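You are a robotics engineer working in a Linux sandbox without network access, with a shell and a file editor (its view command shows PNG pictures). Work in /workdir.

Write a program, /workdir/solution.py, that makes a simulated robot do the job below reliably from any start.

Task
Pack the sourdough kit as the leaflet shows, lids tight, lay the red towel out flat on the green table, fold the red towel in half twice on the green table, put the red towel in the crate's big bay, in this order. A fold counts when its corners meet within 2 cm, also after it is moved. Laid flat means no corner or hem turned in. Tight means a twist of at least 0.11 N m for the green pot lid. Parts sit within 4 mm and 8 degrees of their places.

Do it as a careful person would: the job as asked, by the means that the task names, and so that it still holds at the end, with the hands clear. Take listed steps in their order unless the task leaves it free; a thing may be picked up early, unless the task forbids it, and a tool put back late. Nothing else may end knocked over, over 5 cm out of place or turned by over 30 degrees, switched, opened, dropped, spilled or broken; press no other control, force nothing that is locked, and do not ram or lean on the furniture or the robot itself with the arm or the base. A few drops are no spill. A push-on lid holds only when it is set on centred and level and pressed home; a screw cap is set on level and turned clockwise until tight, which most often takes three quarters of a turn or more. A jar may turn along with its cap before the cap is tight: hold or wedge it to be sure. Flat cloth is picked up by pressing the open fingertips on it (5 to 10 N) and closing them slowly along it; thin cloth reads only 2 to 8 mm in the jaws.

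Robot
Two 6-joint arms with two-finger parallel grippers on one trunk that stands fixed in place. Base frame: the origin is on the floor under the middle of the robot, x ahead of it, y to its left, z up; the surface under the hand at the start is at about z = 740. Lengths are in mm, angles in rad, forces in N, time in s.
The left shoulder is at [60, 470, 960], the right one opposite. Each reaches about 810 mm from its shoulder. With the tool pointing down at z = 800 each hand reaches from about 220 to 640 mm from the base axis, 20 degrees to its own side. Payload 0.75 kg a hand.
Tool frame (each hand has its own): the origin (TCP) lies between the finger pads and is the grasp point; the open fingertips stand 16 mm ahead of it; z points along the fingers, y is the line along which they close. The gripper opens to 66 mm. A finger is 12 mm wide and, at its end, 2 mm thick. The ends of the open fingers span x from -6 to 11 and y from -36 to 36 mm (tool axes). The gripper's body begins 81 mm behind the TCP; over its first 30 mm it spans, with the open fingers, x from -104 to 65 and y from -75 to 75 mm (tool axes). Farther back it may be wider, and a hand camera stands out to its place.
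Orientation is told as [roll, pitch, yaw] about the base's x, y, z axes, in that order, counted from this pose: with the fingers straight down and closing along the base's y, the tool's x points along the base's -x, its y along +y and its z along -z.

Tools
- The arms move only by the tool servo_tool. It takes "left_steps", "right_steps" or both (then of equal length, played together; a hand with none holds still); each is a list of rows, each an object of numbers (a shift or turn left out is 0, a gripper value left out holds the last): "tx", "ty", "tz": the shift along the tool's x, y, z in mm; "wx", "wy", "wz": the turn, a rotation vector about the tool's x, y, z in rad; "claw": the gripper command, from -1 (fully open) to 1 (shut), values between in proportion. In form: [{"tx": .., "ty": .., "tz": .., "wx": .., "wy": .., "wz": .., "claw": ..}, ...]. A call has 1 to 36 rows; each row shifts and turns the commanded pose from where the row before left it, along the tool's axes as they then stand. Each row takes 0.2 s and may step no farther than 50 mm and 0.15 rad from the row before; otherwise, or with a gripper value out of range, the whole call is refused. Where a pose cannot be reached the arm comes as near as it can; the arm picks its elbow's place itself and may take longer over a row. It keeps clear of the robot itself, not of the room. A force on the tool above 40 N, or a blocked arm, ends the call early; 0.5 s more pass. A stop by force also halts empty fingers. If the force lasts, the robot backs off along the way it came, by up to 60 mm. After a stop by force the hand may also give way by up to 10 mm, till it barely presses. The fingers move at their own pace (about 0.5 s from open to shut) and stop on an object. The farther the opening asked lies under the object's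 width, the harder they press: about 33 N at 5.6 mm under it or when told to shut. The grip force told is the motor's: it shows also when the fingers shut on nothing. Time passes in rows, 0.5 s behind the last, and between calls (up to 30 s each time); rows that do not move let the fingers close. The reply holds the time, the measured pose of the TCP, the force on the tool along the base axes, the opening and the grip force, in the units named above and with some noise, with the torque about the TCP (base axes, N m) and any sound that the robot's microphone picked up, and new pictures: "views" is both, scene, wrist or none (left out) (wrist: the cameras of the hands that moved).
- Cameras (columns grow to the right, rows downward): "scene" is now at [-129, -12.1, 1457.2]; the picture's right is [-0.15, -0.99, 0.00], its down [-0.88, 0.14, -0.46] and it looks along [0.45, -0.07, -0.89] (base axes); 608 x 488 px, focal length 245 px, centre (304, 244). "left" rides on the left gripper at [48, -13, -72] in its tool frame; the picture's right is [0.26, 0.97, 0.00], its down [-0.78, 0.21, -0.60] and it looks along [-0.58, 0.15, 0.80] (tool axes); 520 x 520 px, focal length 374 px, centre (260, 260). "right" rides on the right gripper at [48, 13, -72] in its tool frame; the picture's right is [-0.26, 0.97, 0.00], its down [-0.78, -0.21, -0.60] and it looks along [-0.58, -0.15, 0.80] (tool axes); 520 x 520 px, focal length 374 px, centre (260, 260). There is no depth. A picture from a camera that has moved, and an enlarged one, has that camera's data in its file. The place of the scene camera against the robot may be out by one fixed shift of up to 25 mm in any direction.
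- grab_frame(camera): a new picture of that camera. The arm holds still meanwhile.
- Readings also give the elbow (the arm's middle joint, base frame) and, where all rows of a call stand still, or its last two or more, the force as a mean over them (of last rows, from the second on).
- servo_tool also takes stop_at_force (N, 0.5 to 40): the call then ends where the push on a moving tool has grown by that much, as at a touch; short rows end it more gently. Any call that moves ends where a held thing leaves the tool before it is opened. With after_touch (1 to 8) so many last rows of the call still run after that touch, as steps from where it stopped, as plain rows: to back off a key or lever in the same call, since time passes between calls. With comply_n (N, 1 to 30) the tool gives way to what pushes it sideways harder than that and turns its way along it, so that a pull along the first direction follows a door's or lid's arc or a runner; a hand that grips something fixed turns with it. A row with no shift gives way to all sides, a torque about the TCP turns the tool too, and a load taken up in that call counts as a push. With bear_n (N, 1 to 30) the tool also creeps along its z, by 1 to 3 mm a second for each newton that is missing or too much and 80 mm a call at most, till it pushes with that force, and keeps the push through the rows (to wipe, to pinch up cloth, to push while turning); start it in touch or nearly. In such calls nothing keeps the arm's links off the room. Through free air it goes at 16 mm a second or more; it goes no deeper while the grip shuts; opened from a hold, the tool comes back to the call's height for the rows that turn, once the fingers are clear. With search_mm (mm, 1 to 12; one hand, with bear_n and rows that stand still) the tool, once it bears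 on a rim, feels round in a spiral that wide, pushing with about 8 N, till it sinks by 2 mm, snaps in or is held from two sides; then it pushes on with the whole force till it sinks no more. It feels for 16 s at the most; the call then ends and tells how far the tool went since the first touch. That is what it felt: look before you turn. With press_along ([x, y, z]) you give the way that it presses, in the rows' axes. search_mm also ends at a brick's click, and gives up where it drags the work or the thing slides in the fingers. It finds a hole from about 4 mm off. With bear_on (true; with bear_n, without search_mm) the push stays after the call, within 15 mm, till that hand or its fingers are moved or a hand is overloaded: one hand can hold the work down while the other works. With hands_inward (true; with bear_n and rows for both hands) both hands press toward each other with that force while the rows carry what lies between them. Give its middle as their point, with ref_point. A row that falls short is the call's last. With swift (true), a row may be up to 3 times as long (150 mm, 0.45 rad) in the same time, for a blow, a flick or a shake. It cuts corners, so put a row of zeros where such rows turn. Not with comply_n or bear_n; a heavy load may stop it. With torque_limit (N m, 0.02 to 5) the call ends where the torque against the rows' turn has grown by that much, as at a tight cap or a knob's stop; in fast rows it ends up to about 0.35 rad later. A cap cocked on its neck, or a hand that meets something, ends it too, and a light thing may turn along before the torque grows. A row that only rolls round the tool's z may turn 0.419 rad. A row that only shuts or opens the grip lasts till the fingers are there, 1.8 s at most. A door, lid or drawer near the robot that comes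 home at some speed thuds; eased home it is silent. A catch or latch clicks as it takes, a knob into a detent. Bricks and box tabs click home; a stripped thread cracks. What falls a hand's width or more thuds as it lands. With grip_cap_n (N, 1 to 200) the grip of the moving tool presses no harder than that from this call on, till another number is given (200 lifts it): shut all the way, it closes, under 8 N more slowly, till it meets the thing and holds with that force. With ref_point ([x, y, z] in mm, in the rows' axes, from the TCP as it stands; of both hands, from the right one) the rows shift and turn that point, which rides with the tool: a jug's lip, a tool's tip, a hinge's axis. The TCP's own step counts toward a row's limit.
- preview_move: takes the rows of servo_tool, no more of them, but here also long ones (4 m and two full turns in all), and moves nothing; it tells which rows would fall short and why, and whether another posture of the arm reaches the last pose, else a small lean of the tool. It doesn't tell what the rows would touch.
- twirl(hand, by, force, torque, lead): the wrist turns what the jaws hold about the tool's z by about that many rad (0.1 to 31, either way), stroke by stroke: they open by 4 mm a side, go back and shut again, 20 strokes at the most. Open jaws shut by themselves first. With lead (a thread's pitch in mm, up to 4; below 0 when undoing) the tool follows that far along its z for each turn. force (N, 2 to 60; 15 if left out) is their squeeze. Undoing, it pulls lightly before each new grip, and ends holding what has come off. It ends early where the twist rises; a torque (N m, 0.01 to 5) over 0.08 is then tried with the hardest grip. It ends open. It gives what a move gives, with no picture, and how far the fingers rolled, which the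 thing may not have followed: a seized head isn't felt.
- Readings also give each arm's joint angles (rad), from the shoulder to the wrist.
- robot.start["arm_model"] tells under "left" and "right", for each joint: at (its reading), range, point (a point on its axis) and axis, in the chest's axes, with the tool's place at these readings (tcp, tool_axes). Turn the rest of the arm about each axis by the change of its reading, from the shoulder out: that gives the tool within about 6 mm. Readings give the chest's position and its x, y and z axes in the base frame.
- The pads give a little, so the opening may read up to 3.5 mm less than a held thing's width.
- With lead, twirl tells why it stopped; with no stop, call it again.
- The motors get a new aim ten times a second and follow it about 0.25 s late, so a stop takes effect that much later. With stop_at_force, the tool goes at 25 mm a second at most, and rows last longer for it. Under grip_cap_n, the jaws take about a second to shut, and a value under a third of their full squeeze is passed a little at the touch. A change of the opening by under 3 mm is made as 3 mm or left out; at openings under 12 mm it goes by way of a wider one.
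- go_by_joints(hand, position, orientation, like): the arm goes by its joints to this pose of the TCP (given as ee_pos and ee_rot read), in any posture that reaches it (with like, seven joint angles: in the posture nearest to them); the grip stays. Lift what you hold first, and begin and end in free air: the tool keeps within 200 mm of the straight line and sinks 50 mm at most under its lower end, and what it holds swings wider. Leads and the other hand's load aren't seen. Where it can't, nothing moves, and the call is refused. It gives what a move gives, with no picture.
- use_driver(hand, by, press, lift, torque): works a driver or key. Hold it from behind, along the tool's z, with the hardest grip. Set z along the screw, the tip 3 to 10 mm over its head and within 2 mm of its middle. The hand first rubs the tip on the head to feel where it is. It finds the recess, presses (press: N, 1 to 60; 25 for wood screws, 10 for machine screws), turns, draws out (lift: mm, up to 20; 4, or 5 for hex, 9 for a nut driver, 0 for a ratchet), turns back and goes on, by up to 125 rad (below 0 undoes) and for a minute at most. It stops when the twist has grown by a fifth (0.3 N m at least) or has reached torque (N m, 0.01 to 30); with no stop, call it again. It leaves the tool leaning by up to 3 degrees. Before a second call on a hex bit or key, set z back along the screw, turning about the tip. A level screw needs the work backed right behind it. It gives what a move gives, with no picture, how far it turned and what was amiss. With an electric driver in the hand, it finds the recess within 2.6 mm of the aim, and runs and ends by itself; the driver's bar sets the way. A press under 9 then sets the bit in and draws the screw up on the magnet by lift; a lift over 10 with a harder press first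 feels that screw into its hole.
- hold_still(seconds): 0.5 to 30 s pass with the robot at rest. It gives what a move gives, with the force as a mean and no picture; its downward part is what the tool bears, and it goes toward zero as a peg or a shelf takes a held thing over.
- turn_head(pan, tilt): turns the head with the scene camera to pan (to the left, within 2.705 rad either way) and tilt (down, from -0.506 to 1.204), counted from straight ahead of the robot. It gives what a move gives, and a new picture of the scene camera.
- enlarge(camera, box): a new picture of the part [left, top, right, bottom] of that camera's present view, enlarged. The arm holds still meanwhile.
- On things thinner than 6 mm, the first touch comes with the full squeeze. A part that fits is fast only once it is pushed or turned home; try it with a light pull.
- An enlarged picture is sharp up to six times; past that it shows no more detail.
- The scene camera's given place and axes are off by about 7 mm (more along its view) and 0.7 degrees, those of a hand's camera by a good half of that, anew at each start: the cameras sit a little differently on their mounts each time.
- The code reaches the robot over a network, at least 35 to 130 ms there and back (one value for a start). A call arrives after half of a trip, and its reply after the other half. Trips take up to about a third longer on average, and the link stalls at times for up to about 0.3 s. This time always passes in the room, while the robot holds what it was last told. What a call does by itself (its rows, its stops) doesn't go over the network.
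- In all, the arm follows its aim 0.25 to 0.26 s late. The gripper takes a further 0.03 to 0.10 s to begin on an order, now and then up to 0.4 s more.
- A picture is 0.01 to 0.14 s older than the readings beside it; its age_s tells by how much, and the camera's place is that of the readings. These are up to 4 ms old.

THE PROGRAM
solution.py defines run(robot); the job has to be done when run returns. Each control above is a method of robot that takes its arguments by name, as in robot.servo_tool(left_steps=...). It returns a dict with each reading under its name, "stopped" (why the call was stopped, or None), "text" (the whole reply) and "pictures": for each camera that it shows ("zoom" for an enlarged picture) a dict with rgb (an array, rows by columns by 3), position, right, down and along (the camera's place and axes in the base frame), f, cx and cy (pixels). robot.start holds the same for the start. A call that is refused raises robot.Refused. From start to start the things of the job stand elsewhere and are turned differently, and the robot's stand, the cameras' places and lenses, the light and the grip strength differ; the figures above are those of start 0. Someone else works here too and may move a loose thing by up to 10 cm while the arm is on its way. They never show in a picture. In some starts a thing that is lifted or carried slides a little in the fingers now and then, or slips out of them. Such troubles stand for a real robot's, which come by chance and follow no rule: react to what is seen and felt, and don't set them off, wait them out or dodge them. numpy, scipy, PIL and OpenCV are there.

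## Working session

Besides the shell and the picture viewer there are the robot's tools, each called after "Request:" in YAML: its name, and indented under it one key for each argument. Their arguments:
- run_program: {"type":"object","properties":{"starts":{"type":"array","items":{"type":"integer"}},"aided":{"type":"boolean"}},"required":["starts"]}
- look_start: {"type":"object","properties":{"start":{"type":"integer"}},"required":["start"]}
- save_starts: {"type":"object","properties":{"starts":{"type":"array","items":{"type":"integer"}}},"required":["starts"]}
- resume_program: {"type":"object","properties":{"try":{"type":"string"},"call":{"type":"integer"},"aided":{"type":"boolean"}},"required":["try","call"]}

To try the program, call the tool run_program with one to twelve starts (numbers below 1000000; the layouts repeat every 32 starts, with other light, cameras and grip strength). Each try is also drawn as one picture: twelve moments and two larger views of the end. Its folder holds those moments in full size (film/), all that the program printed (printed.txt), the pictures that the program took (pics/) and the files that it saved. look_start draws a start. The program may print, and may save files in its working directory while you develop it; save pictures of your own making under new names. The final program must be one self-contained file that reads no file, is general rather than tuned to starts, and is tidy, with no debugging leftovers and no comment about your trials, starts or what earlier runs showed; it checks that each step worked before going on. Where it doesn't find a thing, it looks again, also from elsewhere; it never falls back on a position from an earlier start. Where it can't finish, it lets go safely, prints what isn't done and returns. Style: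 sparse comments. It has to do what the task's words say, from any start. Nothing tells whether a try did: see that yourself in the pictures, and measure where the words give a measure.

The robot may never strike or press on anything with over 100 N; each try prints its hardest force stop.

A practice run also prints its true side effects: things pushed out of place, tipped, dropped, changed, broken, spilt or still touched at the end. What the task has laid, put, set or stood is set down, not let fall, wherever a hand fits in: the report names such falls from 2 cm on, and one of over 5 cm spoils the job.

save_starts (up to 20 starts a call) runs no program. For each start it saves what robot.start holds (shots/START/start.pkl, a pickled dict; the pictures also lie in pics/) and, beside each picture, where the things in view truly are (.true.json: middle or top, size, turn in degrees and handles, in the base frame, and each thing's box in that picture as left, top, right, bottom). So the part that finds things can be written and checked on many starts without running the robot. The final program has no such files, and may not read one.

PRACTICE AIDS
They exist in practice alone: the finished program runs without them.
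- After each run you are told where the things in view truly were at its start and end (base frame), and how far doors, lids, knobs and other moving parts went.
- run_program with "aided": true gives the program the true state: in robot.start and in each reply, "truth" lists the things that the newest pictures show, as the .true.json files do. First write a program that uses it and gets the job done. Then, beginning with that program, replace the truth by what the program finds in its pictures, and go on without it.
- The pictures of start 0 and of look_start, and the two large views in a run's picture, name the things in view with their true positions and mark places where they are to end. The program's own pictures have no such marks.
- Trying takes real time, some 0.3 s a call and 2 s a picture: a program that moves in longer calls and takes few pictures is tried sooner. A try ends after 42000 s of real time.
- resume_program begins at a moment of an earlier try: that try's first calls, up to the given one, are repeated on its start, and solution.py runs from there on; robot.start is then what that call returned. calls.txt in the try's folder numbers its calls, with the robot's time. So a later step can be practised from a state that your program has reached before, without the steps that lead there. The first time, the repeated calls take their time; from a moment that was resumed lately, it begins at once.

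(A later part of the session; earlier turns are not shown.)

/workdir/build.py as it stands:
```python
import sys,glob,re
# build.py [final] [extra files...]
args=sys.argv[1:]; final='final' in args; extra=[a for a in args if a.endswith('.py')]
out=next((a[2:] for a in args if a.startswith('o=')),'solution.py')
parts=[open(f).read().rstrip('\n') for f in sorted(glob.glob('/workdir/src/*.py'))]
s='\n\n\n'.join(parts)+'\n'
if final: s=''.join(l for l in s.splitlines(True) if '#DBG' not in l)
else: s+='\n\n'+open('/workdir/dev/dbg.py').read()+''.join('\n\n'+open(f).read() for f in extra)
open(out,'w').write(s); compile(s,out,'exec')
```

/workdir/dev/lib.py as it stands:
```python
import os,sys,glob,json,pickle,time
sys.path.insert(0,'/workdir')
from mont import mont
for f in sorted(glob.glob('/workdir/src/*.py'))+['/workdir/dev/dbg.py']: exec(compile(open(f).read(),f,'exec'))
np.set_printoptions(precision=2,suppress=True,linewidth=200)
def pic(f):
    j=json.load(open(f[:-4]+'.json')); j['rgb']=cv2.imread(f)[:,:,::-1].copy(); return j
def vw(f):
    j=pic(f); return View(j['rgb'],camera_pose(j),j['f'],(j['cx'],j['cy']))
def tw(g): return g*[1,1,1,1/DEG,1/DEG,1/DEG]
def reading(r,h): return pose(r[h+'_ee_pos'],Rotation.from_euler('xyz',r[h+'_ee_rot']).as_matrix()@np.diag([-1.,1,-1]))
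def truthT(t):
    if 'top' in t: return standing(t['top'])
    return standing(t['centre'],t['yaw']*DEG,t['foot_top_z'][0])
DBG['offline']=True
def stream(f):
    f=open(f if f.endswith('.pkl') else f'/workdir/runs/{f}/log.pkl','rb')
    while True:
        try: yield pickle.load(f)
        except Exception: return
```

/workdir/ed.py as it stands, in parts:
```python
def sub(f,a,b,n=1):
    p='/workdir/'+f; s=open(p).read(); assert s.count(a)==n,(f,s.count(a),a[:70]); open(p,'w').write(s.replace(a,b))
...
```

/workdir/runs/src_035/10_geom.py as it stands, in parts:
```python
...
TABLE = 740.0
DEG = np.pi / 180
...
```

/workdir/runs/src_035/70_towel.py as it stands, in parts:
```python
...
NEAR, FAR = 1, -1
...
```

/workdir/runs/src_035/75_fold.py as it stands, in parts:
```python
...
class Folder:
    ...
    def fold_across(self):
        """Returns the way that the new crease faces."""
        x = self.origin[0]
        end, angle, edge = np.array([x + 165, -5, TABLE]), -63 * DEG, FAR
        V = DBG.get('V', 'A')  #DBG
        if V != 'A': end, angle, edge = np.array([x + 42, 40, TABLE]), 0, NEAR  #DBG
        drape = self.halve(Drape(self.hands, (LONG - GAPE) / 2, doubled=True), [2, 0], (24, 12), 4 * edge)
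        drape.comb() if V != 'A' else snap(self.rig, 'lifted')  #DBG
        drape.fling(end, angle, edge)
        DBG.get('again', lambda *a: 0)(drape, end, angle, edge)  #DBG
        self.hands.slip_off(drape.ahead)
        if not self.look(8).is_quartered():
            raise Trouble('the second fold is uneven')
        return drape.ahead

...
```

```bash
cd /workdir && cat dev/mock.py dev/x9.py dev/dbg.py dev/ident.py; ls runs | tail -30
```

```text
# crude towel mock: catches Python errors and reach problems.  usage: mock.py ckfile [seed]
exec(open('/workdir/dev/lib.py').read())
import base64,zlib
class Mock:
    class Refused(Exception): pass
    def __init__(s,st,seed):
        s.cmd={a['side']:a['command'].copy() for a in st['arms']}; s.w={'left':66.,'right':66.}; s.pin={}; s.q={}; s.t=0; s.rig=None
        n,m=13,15; s.U=np.stack(np.meshgrid(np.linspace(0,SHORT,n),np.linspace(0,LONG,m),indexing='ij'),-1).reshape(-1,2); I=np.arange(n*m).reshape(n,m)
        s.Q=np.stack([I[:-1,:-1],I[1:,:-1],I[1:,1:],I[:-1,1:]],-1).reshape(-1,4); s.E=[]
        for p in (0,1): s.E+=[(I[p:-1:2].ravel(),I[p+1::2].ravel(),1),(I[:,p:-1:2].ravel(),I[:,p+1::2].ravel(),1),(I[p:-1:2,:-1].ravel(),I[p+1::2,1:].ravel(),.5),(I[p:-1:2,1:].ravel(),I[p+1::2,:-1].ravel(),.5)]
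        r=np.random.default_rng(seed); P=s.U-s.U.mean(0)
        for k in range(3*(seed>0)):
            h=heading(r.uniform(0,7))[:2]; d=(P-P.mean(0))@h-r.uniform(10,50); P=P-2*np.maximum(d,0)[:,None]*h
        s.P=np.c_[P-P.mean(0)+(450,40),np.full(len(P),741.)]; s.start=s.reply()
    def tip(s,h):
        a=getattr(s.rig,h); return carry(a.true(backward(a.shoulder,s.read[h]),a.errors),TIP)
    def reply(s):
        s.read={}
        for h,T in s.cmd.items():
            sh=np.array([60,470 if h=='left' else -470,960.]); q=backward(sh,T); w=weight_moments(q); q=q+2.9*w/1000; fr=np.array([4,3.6+1.15*abs(w[1]),7,2.2,1.8,5])/1000; s.q[h]=np.clip(s.q.get(h,q),q-fr,q+fr); s.read[h]=forward(sh,s.q[h])[0]
            if norm(wrist(T)-sh)>612: print('  OUT OF REACH',h,T[:3,3],norm(wrist(T)-sh))
            if s.rig: s.read[h]=shifted(s.read[h],max(742-s.tip(h)[2],0)*Z)
        if len(s.pin)==2:
            d=s.tip('left')-s.tip('right'); e=max(norm(d)-norm(s.U[s.pin['left']]-s.U[s.pin['right']]),0)/2*unit(d)
            s.read={'left':shifted(s.read['left'],-e),'right':shifted(s.read['right'],e)}
        r={'stopped':None,'time_s':s.t,'pictures':{}}
        for h,T in s.read.items(): r.update({h+'_ee_pos':T[:3,3],h+'_ee_rot':Rotation.from_matrix(T[:3,:3]@downward(0).T).as_euler('xyz'),h+'_grip_width':s.w[h],h+'_ft_force':[0,0,0],h+'_ft_torque':[0,0,0]})
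        return r
    def close(s):
        A=[getattr(s.rig,h) for h in s.cmd]; T=[a.true(backward(a.shoulder,s.read[a.side]),a.errors) for a in A]
        s.near=min(s.near,cKDTree(limb(A[0],T[0])).query(limb(A[1],T[1]))[0].min()); s.hard=np.maximum(s.hard,[a.strain(t) for a,t in zip(A,T)])
    def hold_still(s,seconds): return s.reply()
    def servo_tool(s,left_steps=(),right_steps=(),**k):
        assert 0<max(len(left_steps),len(right_steps))<=36 and (not left_steps or not right_steps or len(left_steps)==len(right_steps))
        s.near,s.hard=999,0
        for rows in itertools.zip_longest(left_steps,right_steps,fillvalue={}):
            old={h:s.tip(h) for h in s.cmd}; s.t+=.2
            for h,row in zip(('left','right'),rows):
                s.cmd[h]=s.cmd[h]@nudged(pose(),np.array([row.get(x,0) for x in ROW_KEYS],float))
                if 'claw' in row:
                    assert abs(row['claw'])<=1; s.w[h]=(1-row['claw'])*33
                    if s.w[h]>8: s.pin.pop(h,None)
                    elif s.w[h]<1:
                        d=norm(s.P-old[h],axis=1)
                        if d.min()<24: s.pin[h]=d.argmin(); s.w[h]=2.5
            s.reply(); s.close(); new={h:s.tip(h) for h in s.cmd}
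            for f in np.linspace(0,1,13)[1:] if s.pin else ():
                P0=s.P.copy(); s.P[:,2]-=4
                for _ in range(4):
                    for a,b,k in s.E:
                        d=s.P[b]-s.P[a]; l=norm(d,axis=1)[:,None]+1e-6; c=d*(1-norm(s.U[b]-s.U[a],axis=1)[:,None]/l)*k/2; s.P[a]+=c; s.P[b]-=c
                    low=s.P[:,2]<741.5; s.P[low]+=.3*(P0[low]-s.P[low])*(1,1,0)
                    for h,i in s.pin.items():
                        p=old[h]+f*(new[h]-old[h]); d=s.P-p; s.P=p+d*np.minimum(norm(s.U-s.U[i],axis=1)/(norm(d,axis=1)+1e-6),1)[:,None]
                    s.P[:,2]=np.maximum(s.P[:,2],741)
        s.t+=.6
        if s.near<40 or max(s.hard)>.75: print('   near %.0f strain'%s.near,s.hard)
        return s.reply()
    def enlarge(s,camera,box):
        H=s.rig.head; k=H.size[0]/(box[2]-box[0]); c=(H.centre+.5-box[:2])*k; I=np.zeros((488,608,3),np.uint8); I[:]=80,105,89
        d=(s.P-H.eye)@H.T[:3,:3]; u=d[:,:2]/d[:,2:]*H.f*k+c-.5
        for q in s.Q: cv2.fillConvexPoly(I,cv2.convexHull(np.int32(u[q]*8)),(150,55,45),8,3)
        return {'pictures':{'zoom':{'rgb':I,'f':H.f*k,'cx':c[0],'cy':c[1]}}}
st=pickle.load(open(sys.argv[1],'rb')); st['more']['name']='mock'; STATE=base64.b64encode(zlib.compress(pickle.dumps({0:st})))
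exec(open(sys.argv[3]).read()); snap=checkpoint=lambda *a,**k:None
def show_outline(v,o): print("  look %.2f %.0f"%(o.area,o.flaw()),o.sides,np.int32(o.corners[:,:2]).tolist())
Outline.stripe_depths=lambda s,a,b:np.full(14,34.)
robot=Mock(st,int(sys.argv[2])); _restore=restore
def restore(robot):
    r=_restore(robot); robot.rig=r[0]; return r
run(robot); print('time',robot.t)
def run(robot):
    global TWO_LAYERS
    rig, s, more = restore(robot); f = Folder(rig, s); p = Packer(rig, s)
    s.pots, s.lids, s.packed, s.parts = [], [], [], []; s.rest.T = None
    s.survey = lambda *a: None; TWO_LAYERS = 1; P0 = robot.P.copy(); Outline.is_quartered = lambda s: True
    for V, edge, cx, cy, yaw in (('A', 305, 550, -360, 0), ('B', 305, 550, -360, 0), ('A', 190, 450, -410, 20), ('B', 190, 450, -410, 0)):
        log('VARIANT', V, edge, cx, cy); DBG['V'] = V; s.table.T = standing((edge + 350, 0)); s.crate.T = standing((cx, cy), yaw * DEG); robot.P[:] = P0
        def strip():
            x = max(f.origin[0] + 52, 355); robot.P[:] = np.array([x, .4 * x - 50, 741]) + np.abs(robot.U[:, :1] - SHORT / 2) * heading(25 * DEG) + (robot.U[:, 1:] - LONG / 2) * heading(115 * DEG)
        for step in [strip, lambda: f.stow(f.fold_across())]:
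            try: step()
            except Trouble as e: log('TROUBLE', e); f.hands.let_go(rig.arms)
def draw(view, things, others=(), scale=1):
    I = cv2.resize(np.uint8(view.rgb[..., ::-1] * (0.6 + 0.4 * view.clear[..., None])), None, fx=scale, fy=scale, interpolation=cv2.INTER_CUBIC)
    for t in things:
        if t.T is None: continue
        P, u, n = trace(view, t, others)
        if len(P) < 2: continue
        o, s = probe(view, t.tint, u, n, 2)
        for a, oo, ss in zip(u, o, s):
            cv2.circle(I, tuple(int(x) for x in ((a + .5) * scale - .5) * 16), 14, (255, 255, 0) if ss > .3 and abs(oo) < 1.5 else (0, 0, 255), -1, cv2.LINE_AA, 4)
    return I


import sys as _sys, pickle as _pickle, time as _time, os as _os
np.set_printoptions(precision=1, suppress=True, linewidth=220)
DBG = {'n': 0, 'truth': {}, 't': 0, 'out': None, 'log': None, 'offline': False, 't0': _time.time()}
TRUE_NAMES = {'crate': 'sourdough kit crate', 'green pot': 'starter pot', 'yellow pot': 'flour pot', 'purple pot': 'seed pot', 'blue pot': 'salt pot', 'brush': 'round flour brush',
              'scraper': 'small bowl scraper', 'green lid': 'green pot lid', 'yellow lid': 'yellow pot lid', 'purple lid': 'purple pot lid', 'blue lid': 'blue pot lid'}
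def tw(g): return g * [1, 1, 1, 1 / DEG, 1 / DEG, 1 / DEG]
def log(*a):
    if DBG['offline']: return print(*a)
    if DBG['out'] is None: DBG['out'] = open('out.txt', 'w', buffering=1)
    print(f"{DBG['n']} {DBG['t']:.0f}s", *a, file=DBG['out'])
def record(name, k, r):
    DBG['n'] += 1; DBG['t'] = r.get('time_s', DBG['t'])
    for t in r.get('truth') or []: DBG['truth'][t['name']] = t
    if DBG['offline']: return
    if DBG['log'] is None: DBG['log'] = open('log.pkl', 'wb')
    _pickle.dump((name, k, {a: b for a, b in r.items() if a != 'pictures'}, _time.time() - DBG['t0']), DBG['log']); DBG['log'].flush()
    odd = {a: b for a, b in r.items() if not a.startswith(('left_', 'right_', 'chest', 'head')) and 'joints allow' not in a and 'times; it has' not in a and a != 'taken' and not a.startswith(('stops so', 'stopped in')) and a not in ('pictures', 'text', 'truth', 'time_s') and b is not None}
    if odd: log('  !', name, odd)
def show(tag, view, things=(), others=()):
    if not DBG['offline']: cv2.imwrite(f"d{DBG['n']:04d}_{tag}.jpg", draw(view, things, others))
def truth(thing, raw=False):
    t = DBG['truth'].get(TRUE_NAMES.get(thing.name, thing.name))
    if raw: return log('  RAW', t)
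    if t and thing.T is not None:
        log('  TRUE', thing.name, t['centre'], 'tilt', t['tilt'], 'yaw', t['yaw'], 'est-true', thing.middle - t['centre'] - DBG.get('gauge', 0), 'tilt %.1f' % (tilt(thing.T) / DEG), 'yaw %.1f' % (bearing(thing.T[:3, 0]) / DEG), {k: v for k, v in t.items() if k not in ('name', 'centre', 'size', 'yaw', 'tilt', 'foot_top_z')})
def gauge(scene):
    t = DBG['truth'].get('green table')
    if t: DBG['gauge'] = scene.table.foot - t['top']; log('gauge', DBG['gauge'])
def seated(packer, part):
    t = DBG['truth'].get(TRUE_NAMES.get(part.name, part.name)); c = DBG['truth'].get('sourdough kit crate')
    if t and c:
        C = standing(c['centre'], bearing(packer.scene.crate.T[:3, 0]))
        log('  SEAT', part.name, np.array(t['centre']) - carry(C @ part.seat, part.height / 2 * Z), 'tilt', t['tilt'], 'yaw', t['yaw'], 'z', t['foot_top_z'], 'crate', c['centre'][:2], c['yaw'], 'F', packer.rig.reply['right_ft_force'])
def snap(rig, tag, cams=()):
    if DBG['offline']: return
    u = rig.head.project(np.array([470, 60, 830.]))
    rgb = rig.call('enlarge', camera='scene', box=[u[0] - 115, u[1] - 92, u[0] + 115, u[1] + 92])['pictures']['zoom']['rgb']
    cv2.imwrite(f"s{DBG['n']:04d}_{tag}.jpg", np.asarray(rgb)[..., ::-1])
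    cloth(tag)
    for c in cams:
        cv2.imwrite(f"s{DBG['n']:04d}_{tag}_{c}.jpg", np.asarray(rig.call('grab_frame', camera=c)['pictures'][c]['rgb'])[..., ::-1])
def cloth(tag=''):
    t = DBG['truth'].get('red towel')
    if t: log('  CLOTH', tag, np.int32(t['own_corners']).tolist(), t['lies_open'], t['top_z'], {k: v for k, v in t.items() if k not in ('name', 'centre', 'corners', 'own_corners', 'lies_open', 'top_z', 'box')})
def show_outline(view, o):
    if DBG['offline']: return
    I = np.uint8(view.rgb[..., ::-1]).copy()
    for p in view.project(o.points[::3]): cv2.circle(I, tuple(map(int, p)), 1, (255, 255, 0), -1)
    for t in o.tips:
        a, b = view.project(np.array([t.point, t.point + 25 * t.out]))
        cv2.line(I, tuple(map(int, a)), tuple(map(int, b)), (0, 255, 255), 2); cv2.putText(I, '%.0f' % (t.angle / DEG), tuple(map(int, b)), 0, .7, (0, 255, 255), 2)
        if t.hem is not None: cv2.line(I, tuple(map(int, a)), tuple(map(int, view.project(t.point + 45 * t.hem))), (255, 0, 0), 3)
    I = cv2.copyMakeBorder(I, 0, 0, 0, max(660 - I.shape[1], 0), 0)
    x = int(np.clip(view.project(o.points).mean(0)[0] - 330, 0, I.shape[1] - 660))
    cv2.imwrite(f"s{DBG['n']:04d}_look.jpg", I[:, x:x + 660])
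    log('  look', 'area %.3f flaw %.1f' % (o.area, o.flaw()), o.sides, np.int32(o.corners[:, :2]).tolist(), [(np.int32(t.point[:2]).tolist(), int(t.angle / DEG)) for t in o.tips]); cloth()
    _pickle.dump((cv2.imencode('.png', np.uint8(view.rgb + .5))[1], view.T, view.f, view.centre + .5, DBG['truth'].get('red towel'), DBG.get('gauge')), open(f"v{DBG['n']:04d}.pkl", 'wb'))
def checkpoint(scene, tag, **more):
    rig = scene.rig
    st = dict(arms=[{k: v for k, v in vars(a).items() if k not in ('rig', 'load')} for a in rig.arms], head=(rig.head.T, rig.head.f, rig.head.centre + .5, rig.head.size),
              things={t.name: t.T for t in [scene.table, scene.crate, scene.rest] + scene.parts}, packed=[t.name for t in scene.packed], towel=scene.towel, leaflet=scene.leaflet, more=more, gauge=DBG.get('gauge', 0))
    _pickle.dump(st, open(f"ck_{DBG['n']:04d}_{tag}.pkl", 'wb')); log('CHECKPOINT', tag)
def restore(robot):
    import base64, zlib
    S = _pickle.loads(zlib.decompress(base64.b64decode(STATE)))
    now = robot.hold_still(seconds=0.5)['time_s']; st = S[min(S, key=lambda t: abs(t + 0.7 - now))]; log('RESUME', st['more']['name'], now)
    rig = Rig.__new__(Rig); rig.robot, rig.reply, rig.sounds = robot, robot.start, ''
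    rig.arms = rig.left, rig.right = Arm.__new__(Arm), Arm.__new__(Arm)
    for a, d in zip(rig.arms, st['arms']): vars(a).update(d, rig=rig, load=None)
    T, f, c, size = st['head']; rig.head = View(np.zeros((size[1], size[0], 3)), T, f, c)
    rig.call('hold_still', seconds=0.5)
    s = Scene(rig)
    for t in [s.table, s.crate, s.rest] + s.parts: t.T = st['things'][t.name]
    s.packed = [t for t in s.parts if t.name in st['packed']]; s.towel, s.leaflet = st['towel'], st['leaflet']; DBG['gauge'] = st['gauge']
    return rig, s, st['more']
STARTS = {0: [276, 86, 1070, 399, -216, 1014, -129, -12, 1457, 2449], 1: [464, 369, 983, 349, -44, 1018, -120, 9, 1465, 2760], 2: [364, 205, 1012, 328, -131, 1007, -124, -3, 1461, 2277], 3: [286, 40, 1076, 364, -279, 1003, -117, -4, 1468, 2683], 4: [360, 211, 1012, 268, -109, 1061, -124, 2, 1461, 3103], 5: [352, 22, 950, 356, -361, 1075, -118, -12, 1467, 2854], 6: [362, 673, 1060, 366, -262, 1015, -97, 0, 1494, 2306], 7: [341, 88, 976, 431, -302, 1016, -126, -10, 1460, 2625], 8: [273, 98, 1052, 321, -148, 1007, -107, -12, 1480, 2462], 9: [345, 76, 986, 361, -208, 974, -99, -1, 1490, 2478], 10: [386, 229, 1038, 342, -86, 1009, -102, 14, 1486, 2717], 11: [463, 304, 974, 328, -130, 982, -105, 1, 1482, 2279], 12: [344, 79, 994, 315, -160, 1040, -124, 0, 1461, 3038], 13: [342, 87, 979, 352, -225, 1047, -102, 7, 1486, 2351], 14: [356, 218, 1011, 343, -79, 1014, -108, 1, 1478, 2718], 15: [395, 604, 939, 393, -444, 1049, -110, -17, 1477, 2284], 16: [437, 310, 1022, 345, -68, 994, -104, 6, 1484, 2966], 17: [354, 221, 1026, 278, -76, 1057, -121, -8, 1464, 2345], 18: [311, 169, 1058, 329, -129, 1042, -101, -6, 1488, 2460], 19: [396, 275, 1057, 346, -62, 990, -112, 8, 1474, 2687], 20: [341, 91, 1030, 348, -230, 1018, -126, -9, 1460, 2306], 21: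 [348, 62, 1017, 470, -360, 1015, -116, -14, 1470, 2711], 22: [286, 40, 1057, 402, -298, 1053, -122, -8, 1462, 3007], 23: [265, 118, 1081, 373, -186, 996, -123, -5, 1462, 2447], 24: [408, 221, 993, 347, -55, 1012, -129, 7, 1457, 2292], 25: [353, 223, 1067, 347, -55, 983, -110, 6, 1475, 2681], 26: [418, 261, 979, 286, -23, 1074, -126, -2, 1459, 2288], 27: [347, 66, 1024, 404, -225, 997, -104, -16, 1485, 2374], 28: [328, 132, 1035, 270, -103, 1060, -101, -2, 1488, 2865], 29: [304, 740, 1062, 324, -140, 1045, -102, 4, 1486, 2436], 30: [328, 135, 1040, 332, -120, 1045, -110, -2, 1476, 3028], 31: [286, 44, 1074, 433, -404, 1079, -119, -13, 1466, 2389]}
def identify(s):
    v = list(s['left_ee_pos']) + list(s['right_ee_pos']) + list(s['pictures']['scene']['position']) + [10 * s['pictures']['scene']['f']]
    return min(STARTS, key=lambda i: norm(np.subtract(STARTS[i], v)))
class Cap(BaseException): pass
_record = record
def record(*a):
    _record(*a)
    if _time.time() - DBG['t0'] > DBG.get('cap', 1e9): raise Cap
import traceback as _tb
def attempt(step):
    try: step(); return True
    except Exception: log('EXCEPTION', _tb.format_exc())
_take = Packer.take
def take(self, arm, part, hold):
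    ok = _take(self, arm, part, hold)
    where, lean, side = DBG.get('drops', {}).get(part.name, (None,) * 3)
    if ok and where and side in ('', arm.side):
        del DBG['drops'][part.name]; s = self.scene
        at = {'table': arm.tip * (1, 1, 0) + TABLE * Z, 'free': next(self.free_spots(Relief(s, part), 60), pose(arm.tip * (1, 1, 0) + TABLE * Z))[:3, 3], 'towel': GRID[s.towel > 0].mean(0) + 30 * Z, 'bay': carry(s.crate.T, 20 * Y), 'deck': carry(s.crate.T, [35, -125, 40])}[where]
        T = reaching(arm, at + 95 * Z, downward(arm.radial(at)), min(180 - tilt(hold) / DEG + lean, 60))
        Relief(s, part).travel({arm: T})
        log('DROP', part.name, where, 'tilt %.0f' % (tilt(arm.tool @ arm.hold) / DEG))
        arm.grip(OPEN); arm.go(shifted(arm.tool, 30 * Z)); arm.grip(0); arm.check_load()
    return ok
Packer.take = take
031_start34
031_start35
031_start38
031_start39
031_start41
031_start44
031_start48
031_start49
031_start50
031_start53
031_start55
031_start61
032.py
032_start1
032_start10
032_start14
032_start19
032_start24
032_start25
032_start33
032_start42
032_start46
032_start51
032_start56
032_start57
033_start10
034_start10
src_031
src_032
src_035
```

```bash
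cd /workdir && export OMP_NUM_THREADS=1 && python3 - <<'E'
from ed import *
sub('src/75_fold.py', "np.array([x + 165, -5, TABLE]), -63 * DEG, FAR", "np.array([min(x + 165, 450), 10, TABLE]), -63 * DEG, FAR")
E
timeout 500 python3 dev/mock.py runs/021_start10/ck_0172_flat.pkl 0 dev/x9.py 2>&1 | grep -E "VARIANT|near|OUT OF|TROUBLE|Error|Traceback|flung" | head -70
```

```text
VARIANT A 305 550 -360
   near 32 strain [0.44 0.26]
   near 32 strain [0.   0.28]
   near 31 strain [0.   0.18]
   near 29 strain [0.   0.27]
   near 37 strain [0.53 0.64]
   near 37 strain [0.36 0.48]
   near 38 strain [0.02 0.15]
  flung 21.799999999999972 [(array([0.06, 0.05, 0.03]), 2.5), (array([ 1.51,  4.23, 10.26]), 2.5)]
   near 38 strain [0.   0.41]
   near 39 strain [0.   0.44]
   near 40 strain [0.52 0.54]
   near 39 strain [0.   0.34]
TROUBLE the towel does not lie folded in the bay
VARIANT B 305 550 -360
   near 32 strain [0.4  0.12]
   near 32 strain [0.15 0.14]
   near 32 strain [0.08 0.03]
   near 30 strain [0.14 0.13]
   near 37 strain [0.51 0.54]
   near 30 strain [0.5  0.58]
   near 30 strain [0 0]
   near 29 strain [0.07 0.14]
  flung 99.60000000000062 [(array([0.05, 0.06, 0.07]), 2.5), (array([ 1.7,  4. , 10.5]), 2.5)]
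   near 30 strain [0.36 0.02]
   near 30 strain [0.39 0.05]
   near 32 strain [0.35 0.  ]
   near 29 strain [0.49 0.15]
   near 29 strain [0.26 0.  ]
   near 29 strain [0 0]
   near 469 strain [0.   0.75]
   near 463 strain [0.   0.78]
TROUBLE the towel does not lie folded in the bay
VARIANT A 190 450 -410
   near 32 strain [0.19 0.05]
   near 32 strain [0.   0.07]
   near 32 strain [0 0]
   near 30 strain [0.   0.06]
   near 37 strain [0.52 0.65]
   near 36 strain [0.34 0.61]
   near 38 strain [0.   0.15]
  flung 165.59999999999926 [(array([-0.09, -0.11,  0.03]), 2.5), (array([ 1.61,  4.62, 10.56]), 2.5)]
   near 37 strain [0.07 0.4 ]
   near 37 strain [0.07 0.43]
   near 38 strain [0.62 0.54]
   near 38 strain [0.06 0.33]
   near 38 strain [0.08 0.09]
   near 508 strain [0.   0.76]
   near 499 strain [0.   0.78]
TROUBLE the towel does not lie folded in the bay
VARIANT B 190 450 -410
   near 32 strain [0.34 0.  ]
   near 31 strain [0 0]
   near 33 strain [0 0]
   near 30 strain [0 0]
   near 38 strain [0.57 0.65]
   near 30 strain [0.56 0.51]
   near 30 strain [0 0]
   near 30 strain [0.35 0.08]
  flung 239.399999999996 [(array([0.09, 0.13, 0.06]), 2.5), (array([ 1.71,  4.29, 10.6 ]), 2.5)]
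   near 30 strain [0.63 0.31]
   near 31 strain [0.66 0.33]
   near 35 strain [0.62 0.27]
   near 31 strain [0.75 0.42]
   near 31 strain [0.53 0.2 ]
   near 31 strain [0.2 0. ]
TROUBLE the towel does not lie folded in the bay
```

```bash
cd /workdir && python3 build.py dev/ident.py dev/x13.py dev/x15.py && rm -rf runs/src_035 && cp -r src runs/src_035 && cp solution.py runs/035.py && grep -n "min(x + 165, 450)" solution.py
```

```text
2455:        end, angle, edge = np.array([min(x + 165, 450), 10, TABLE]), -63 * DEG, FAR
```

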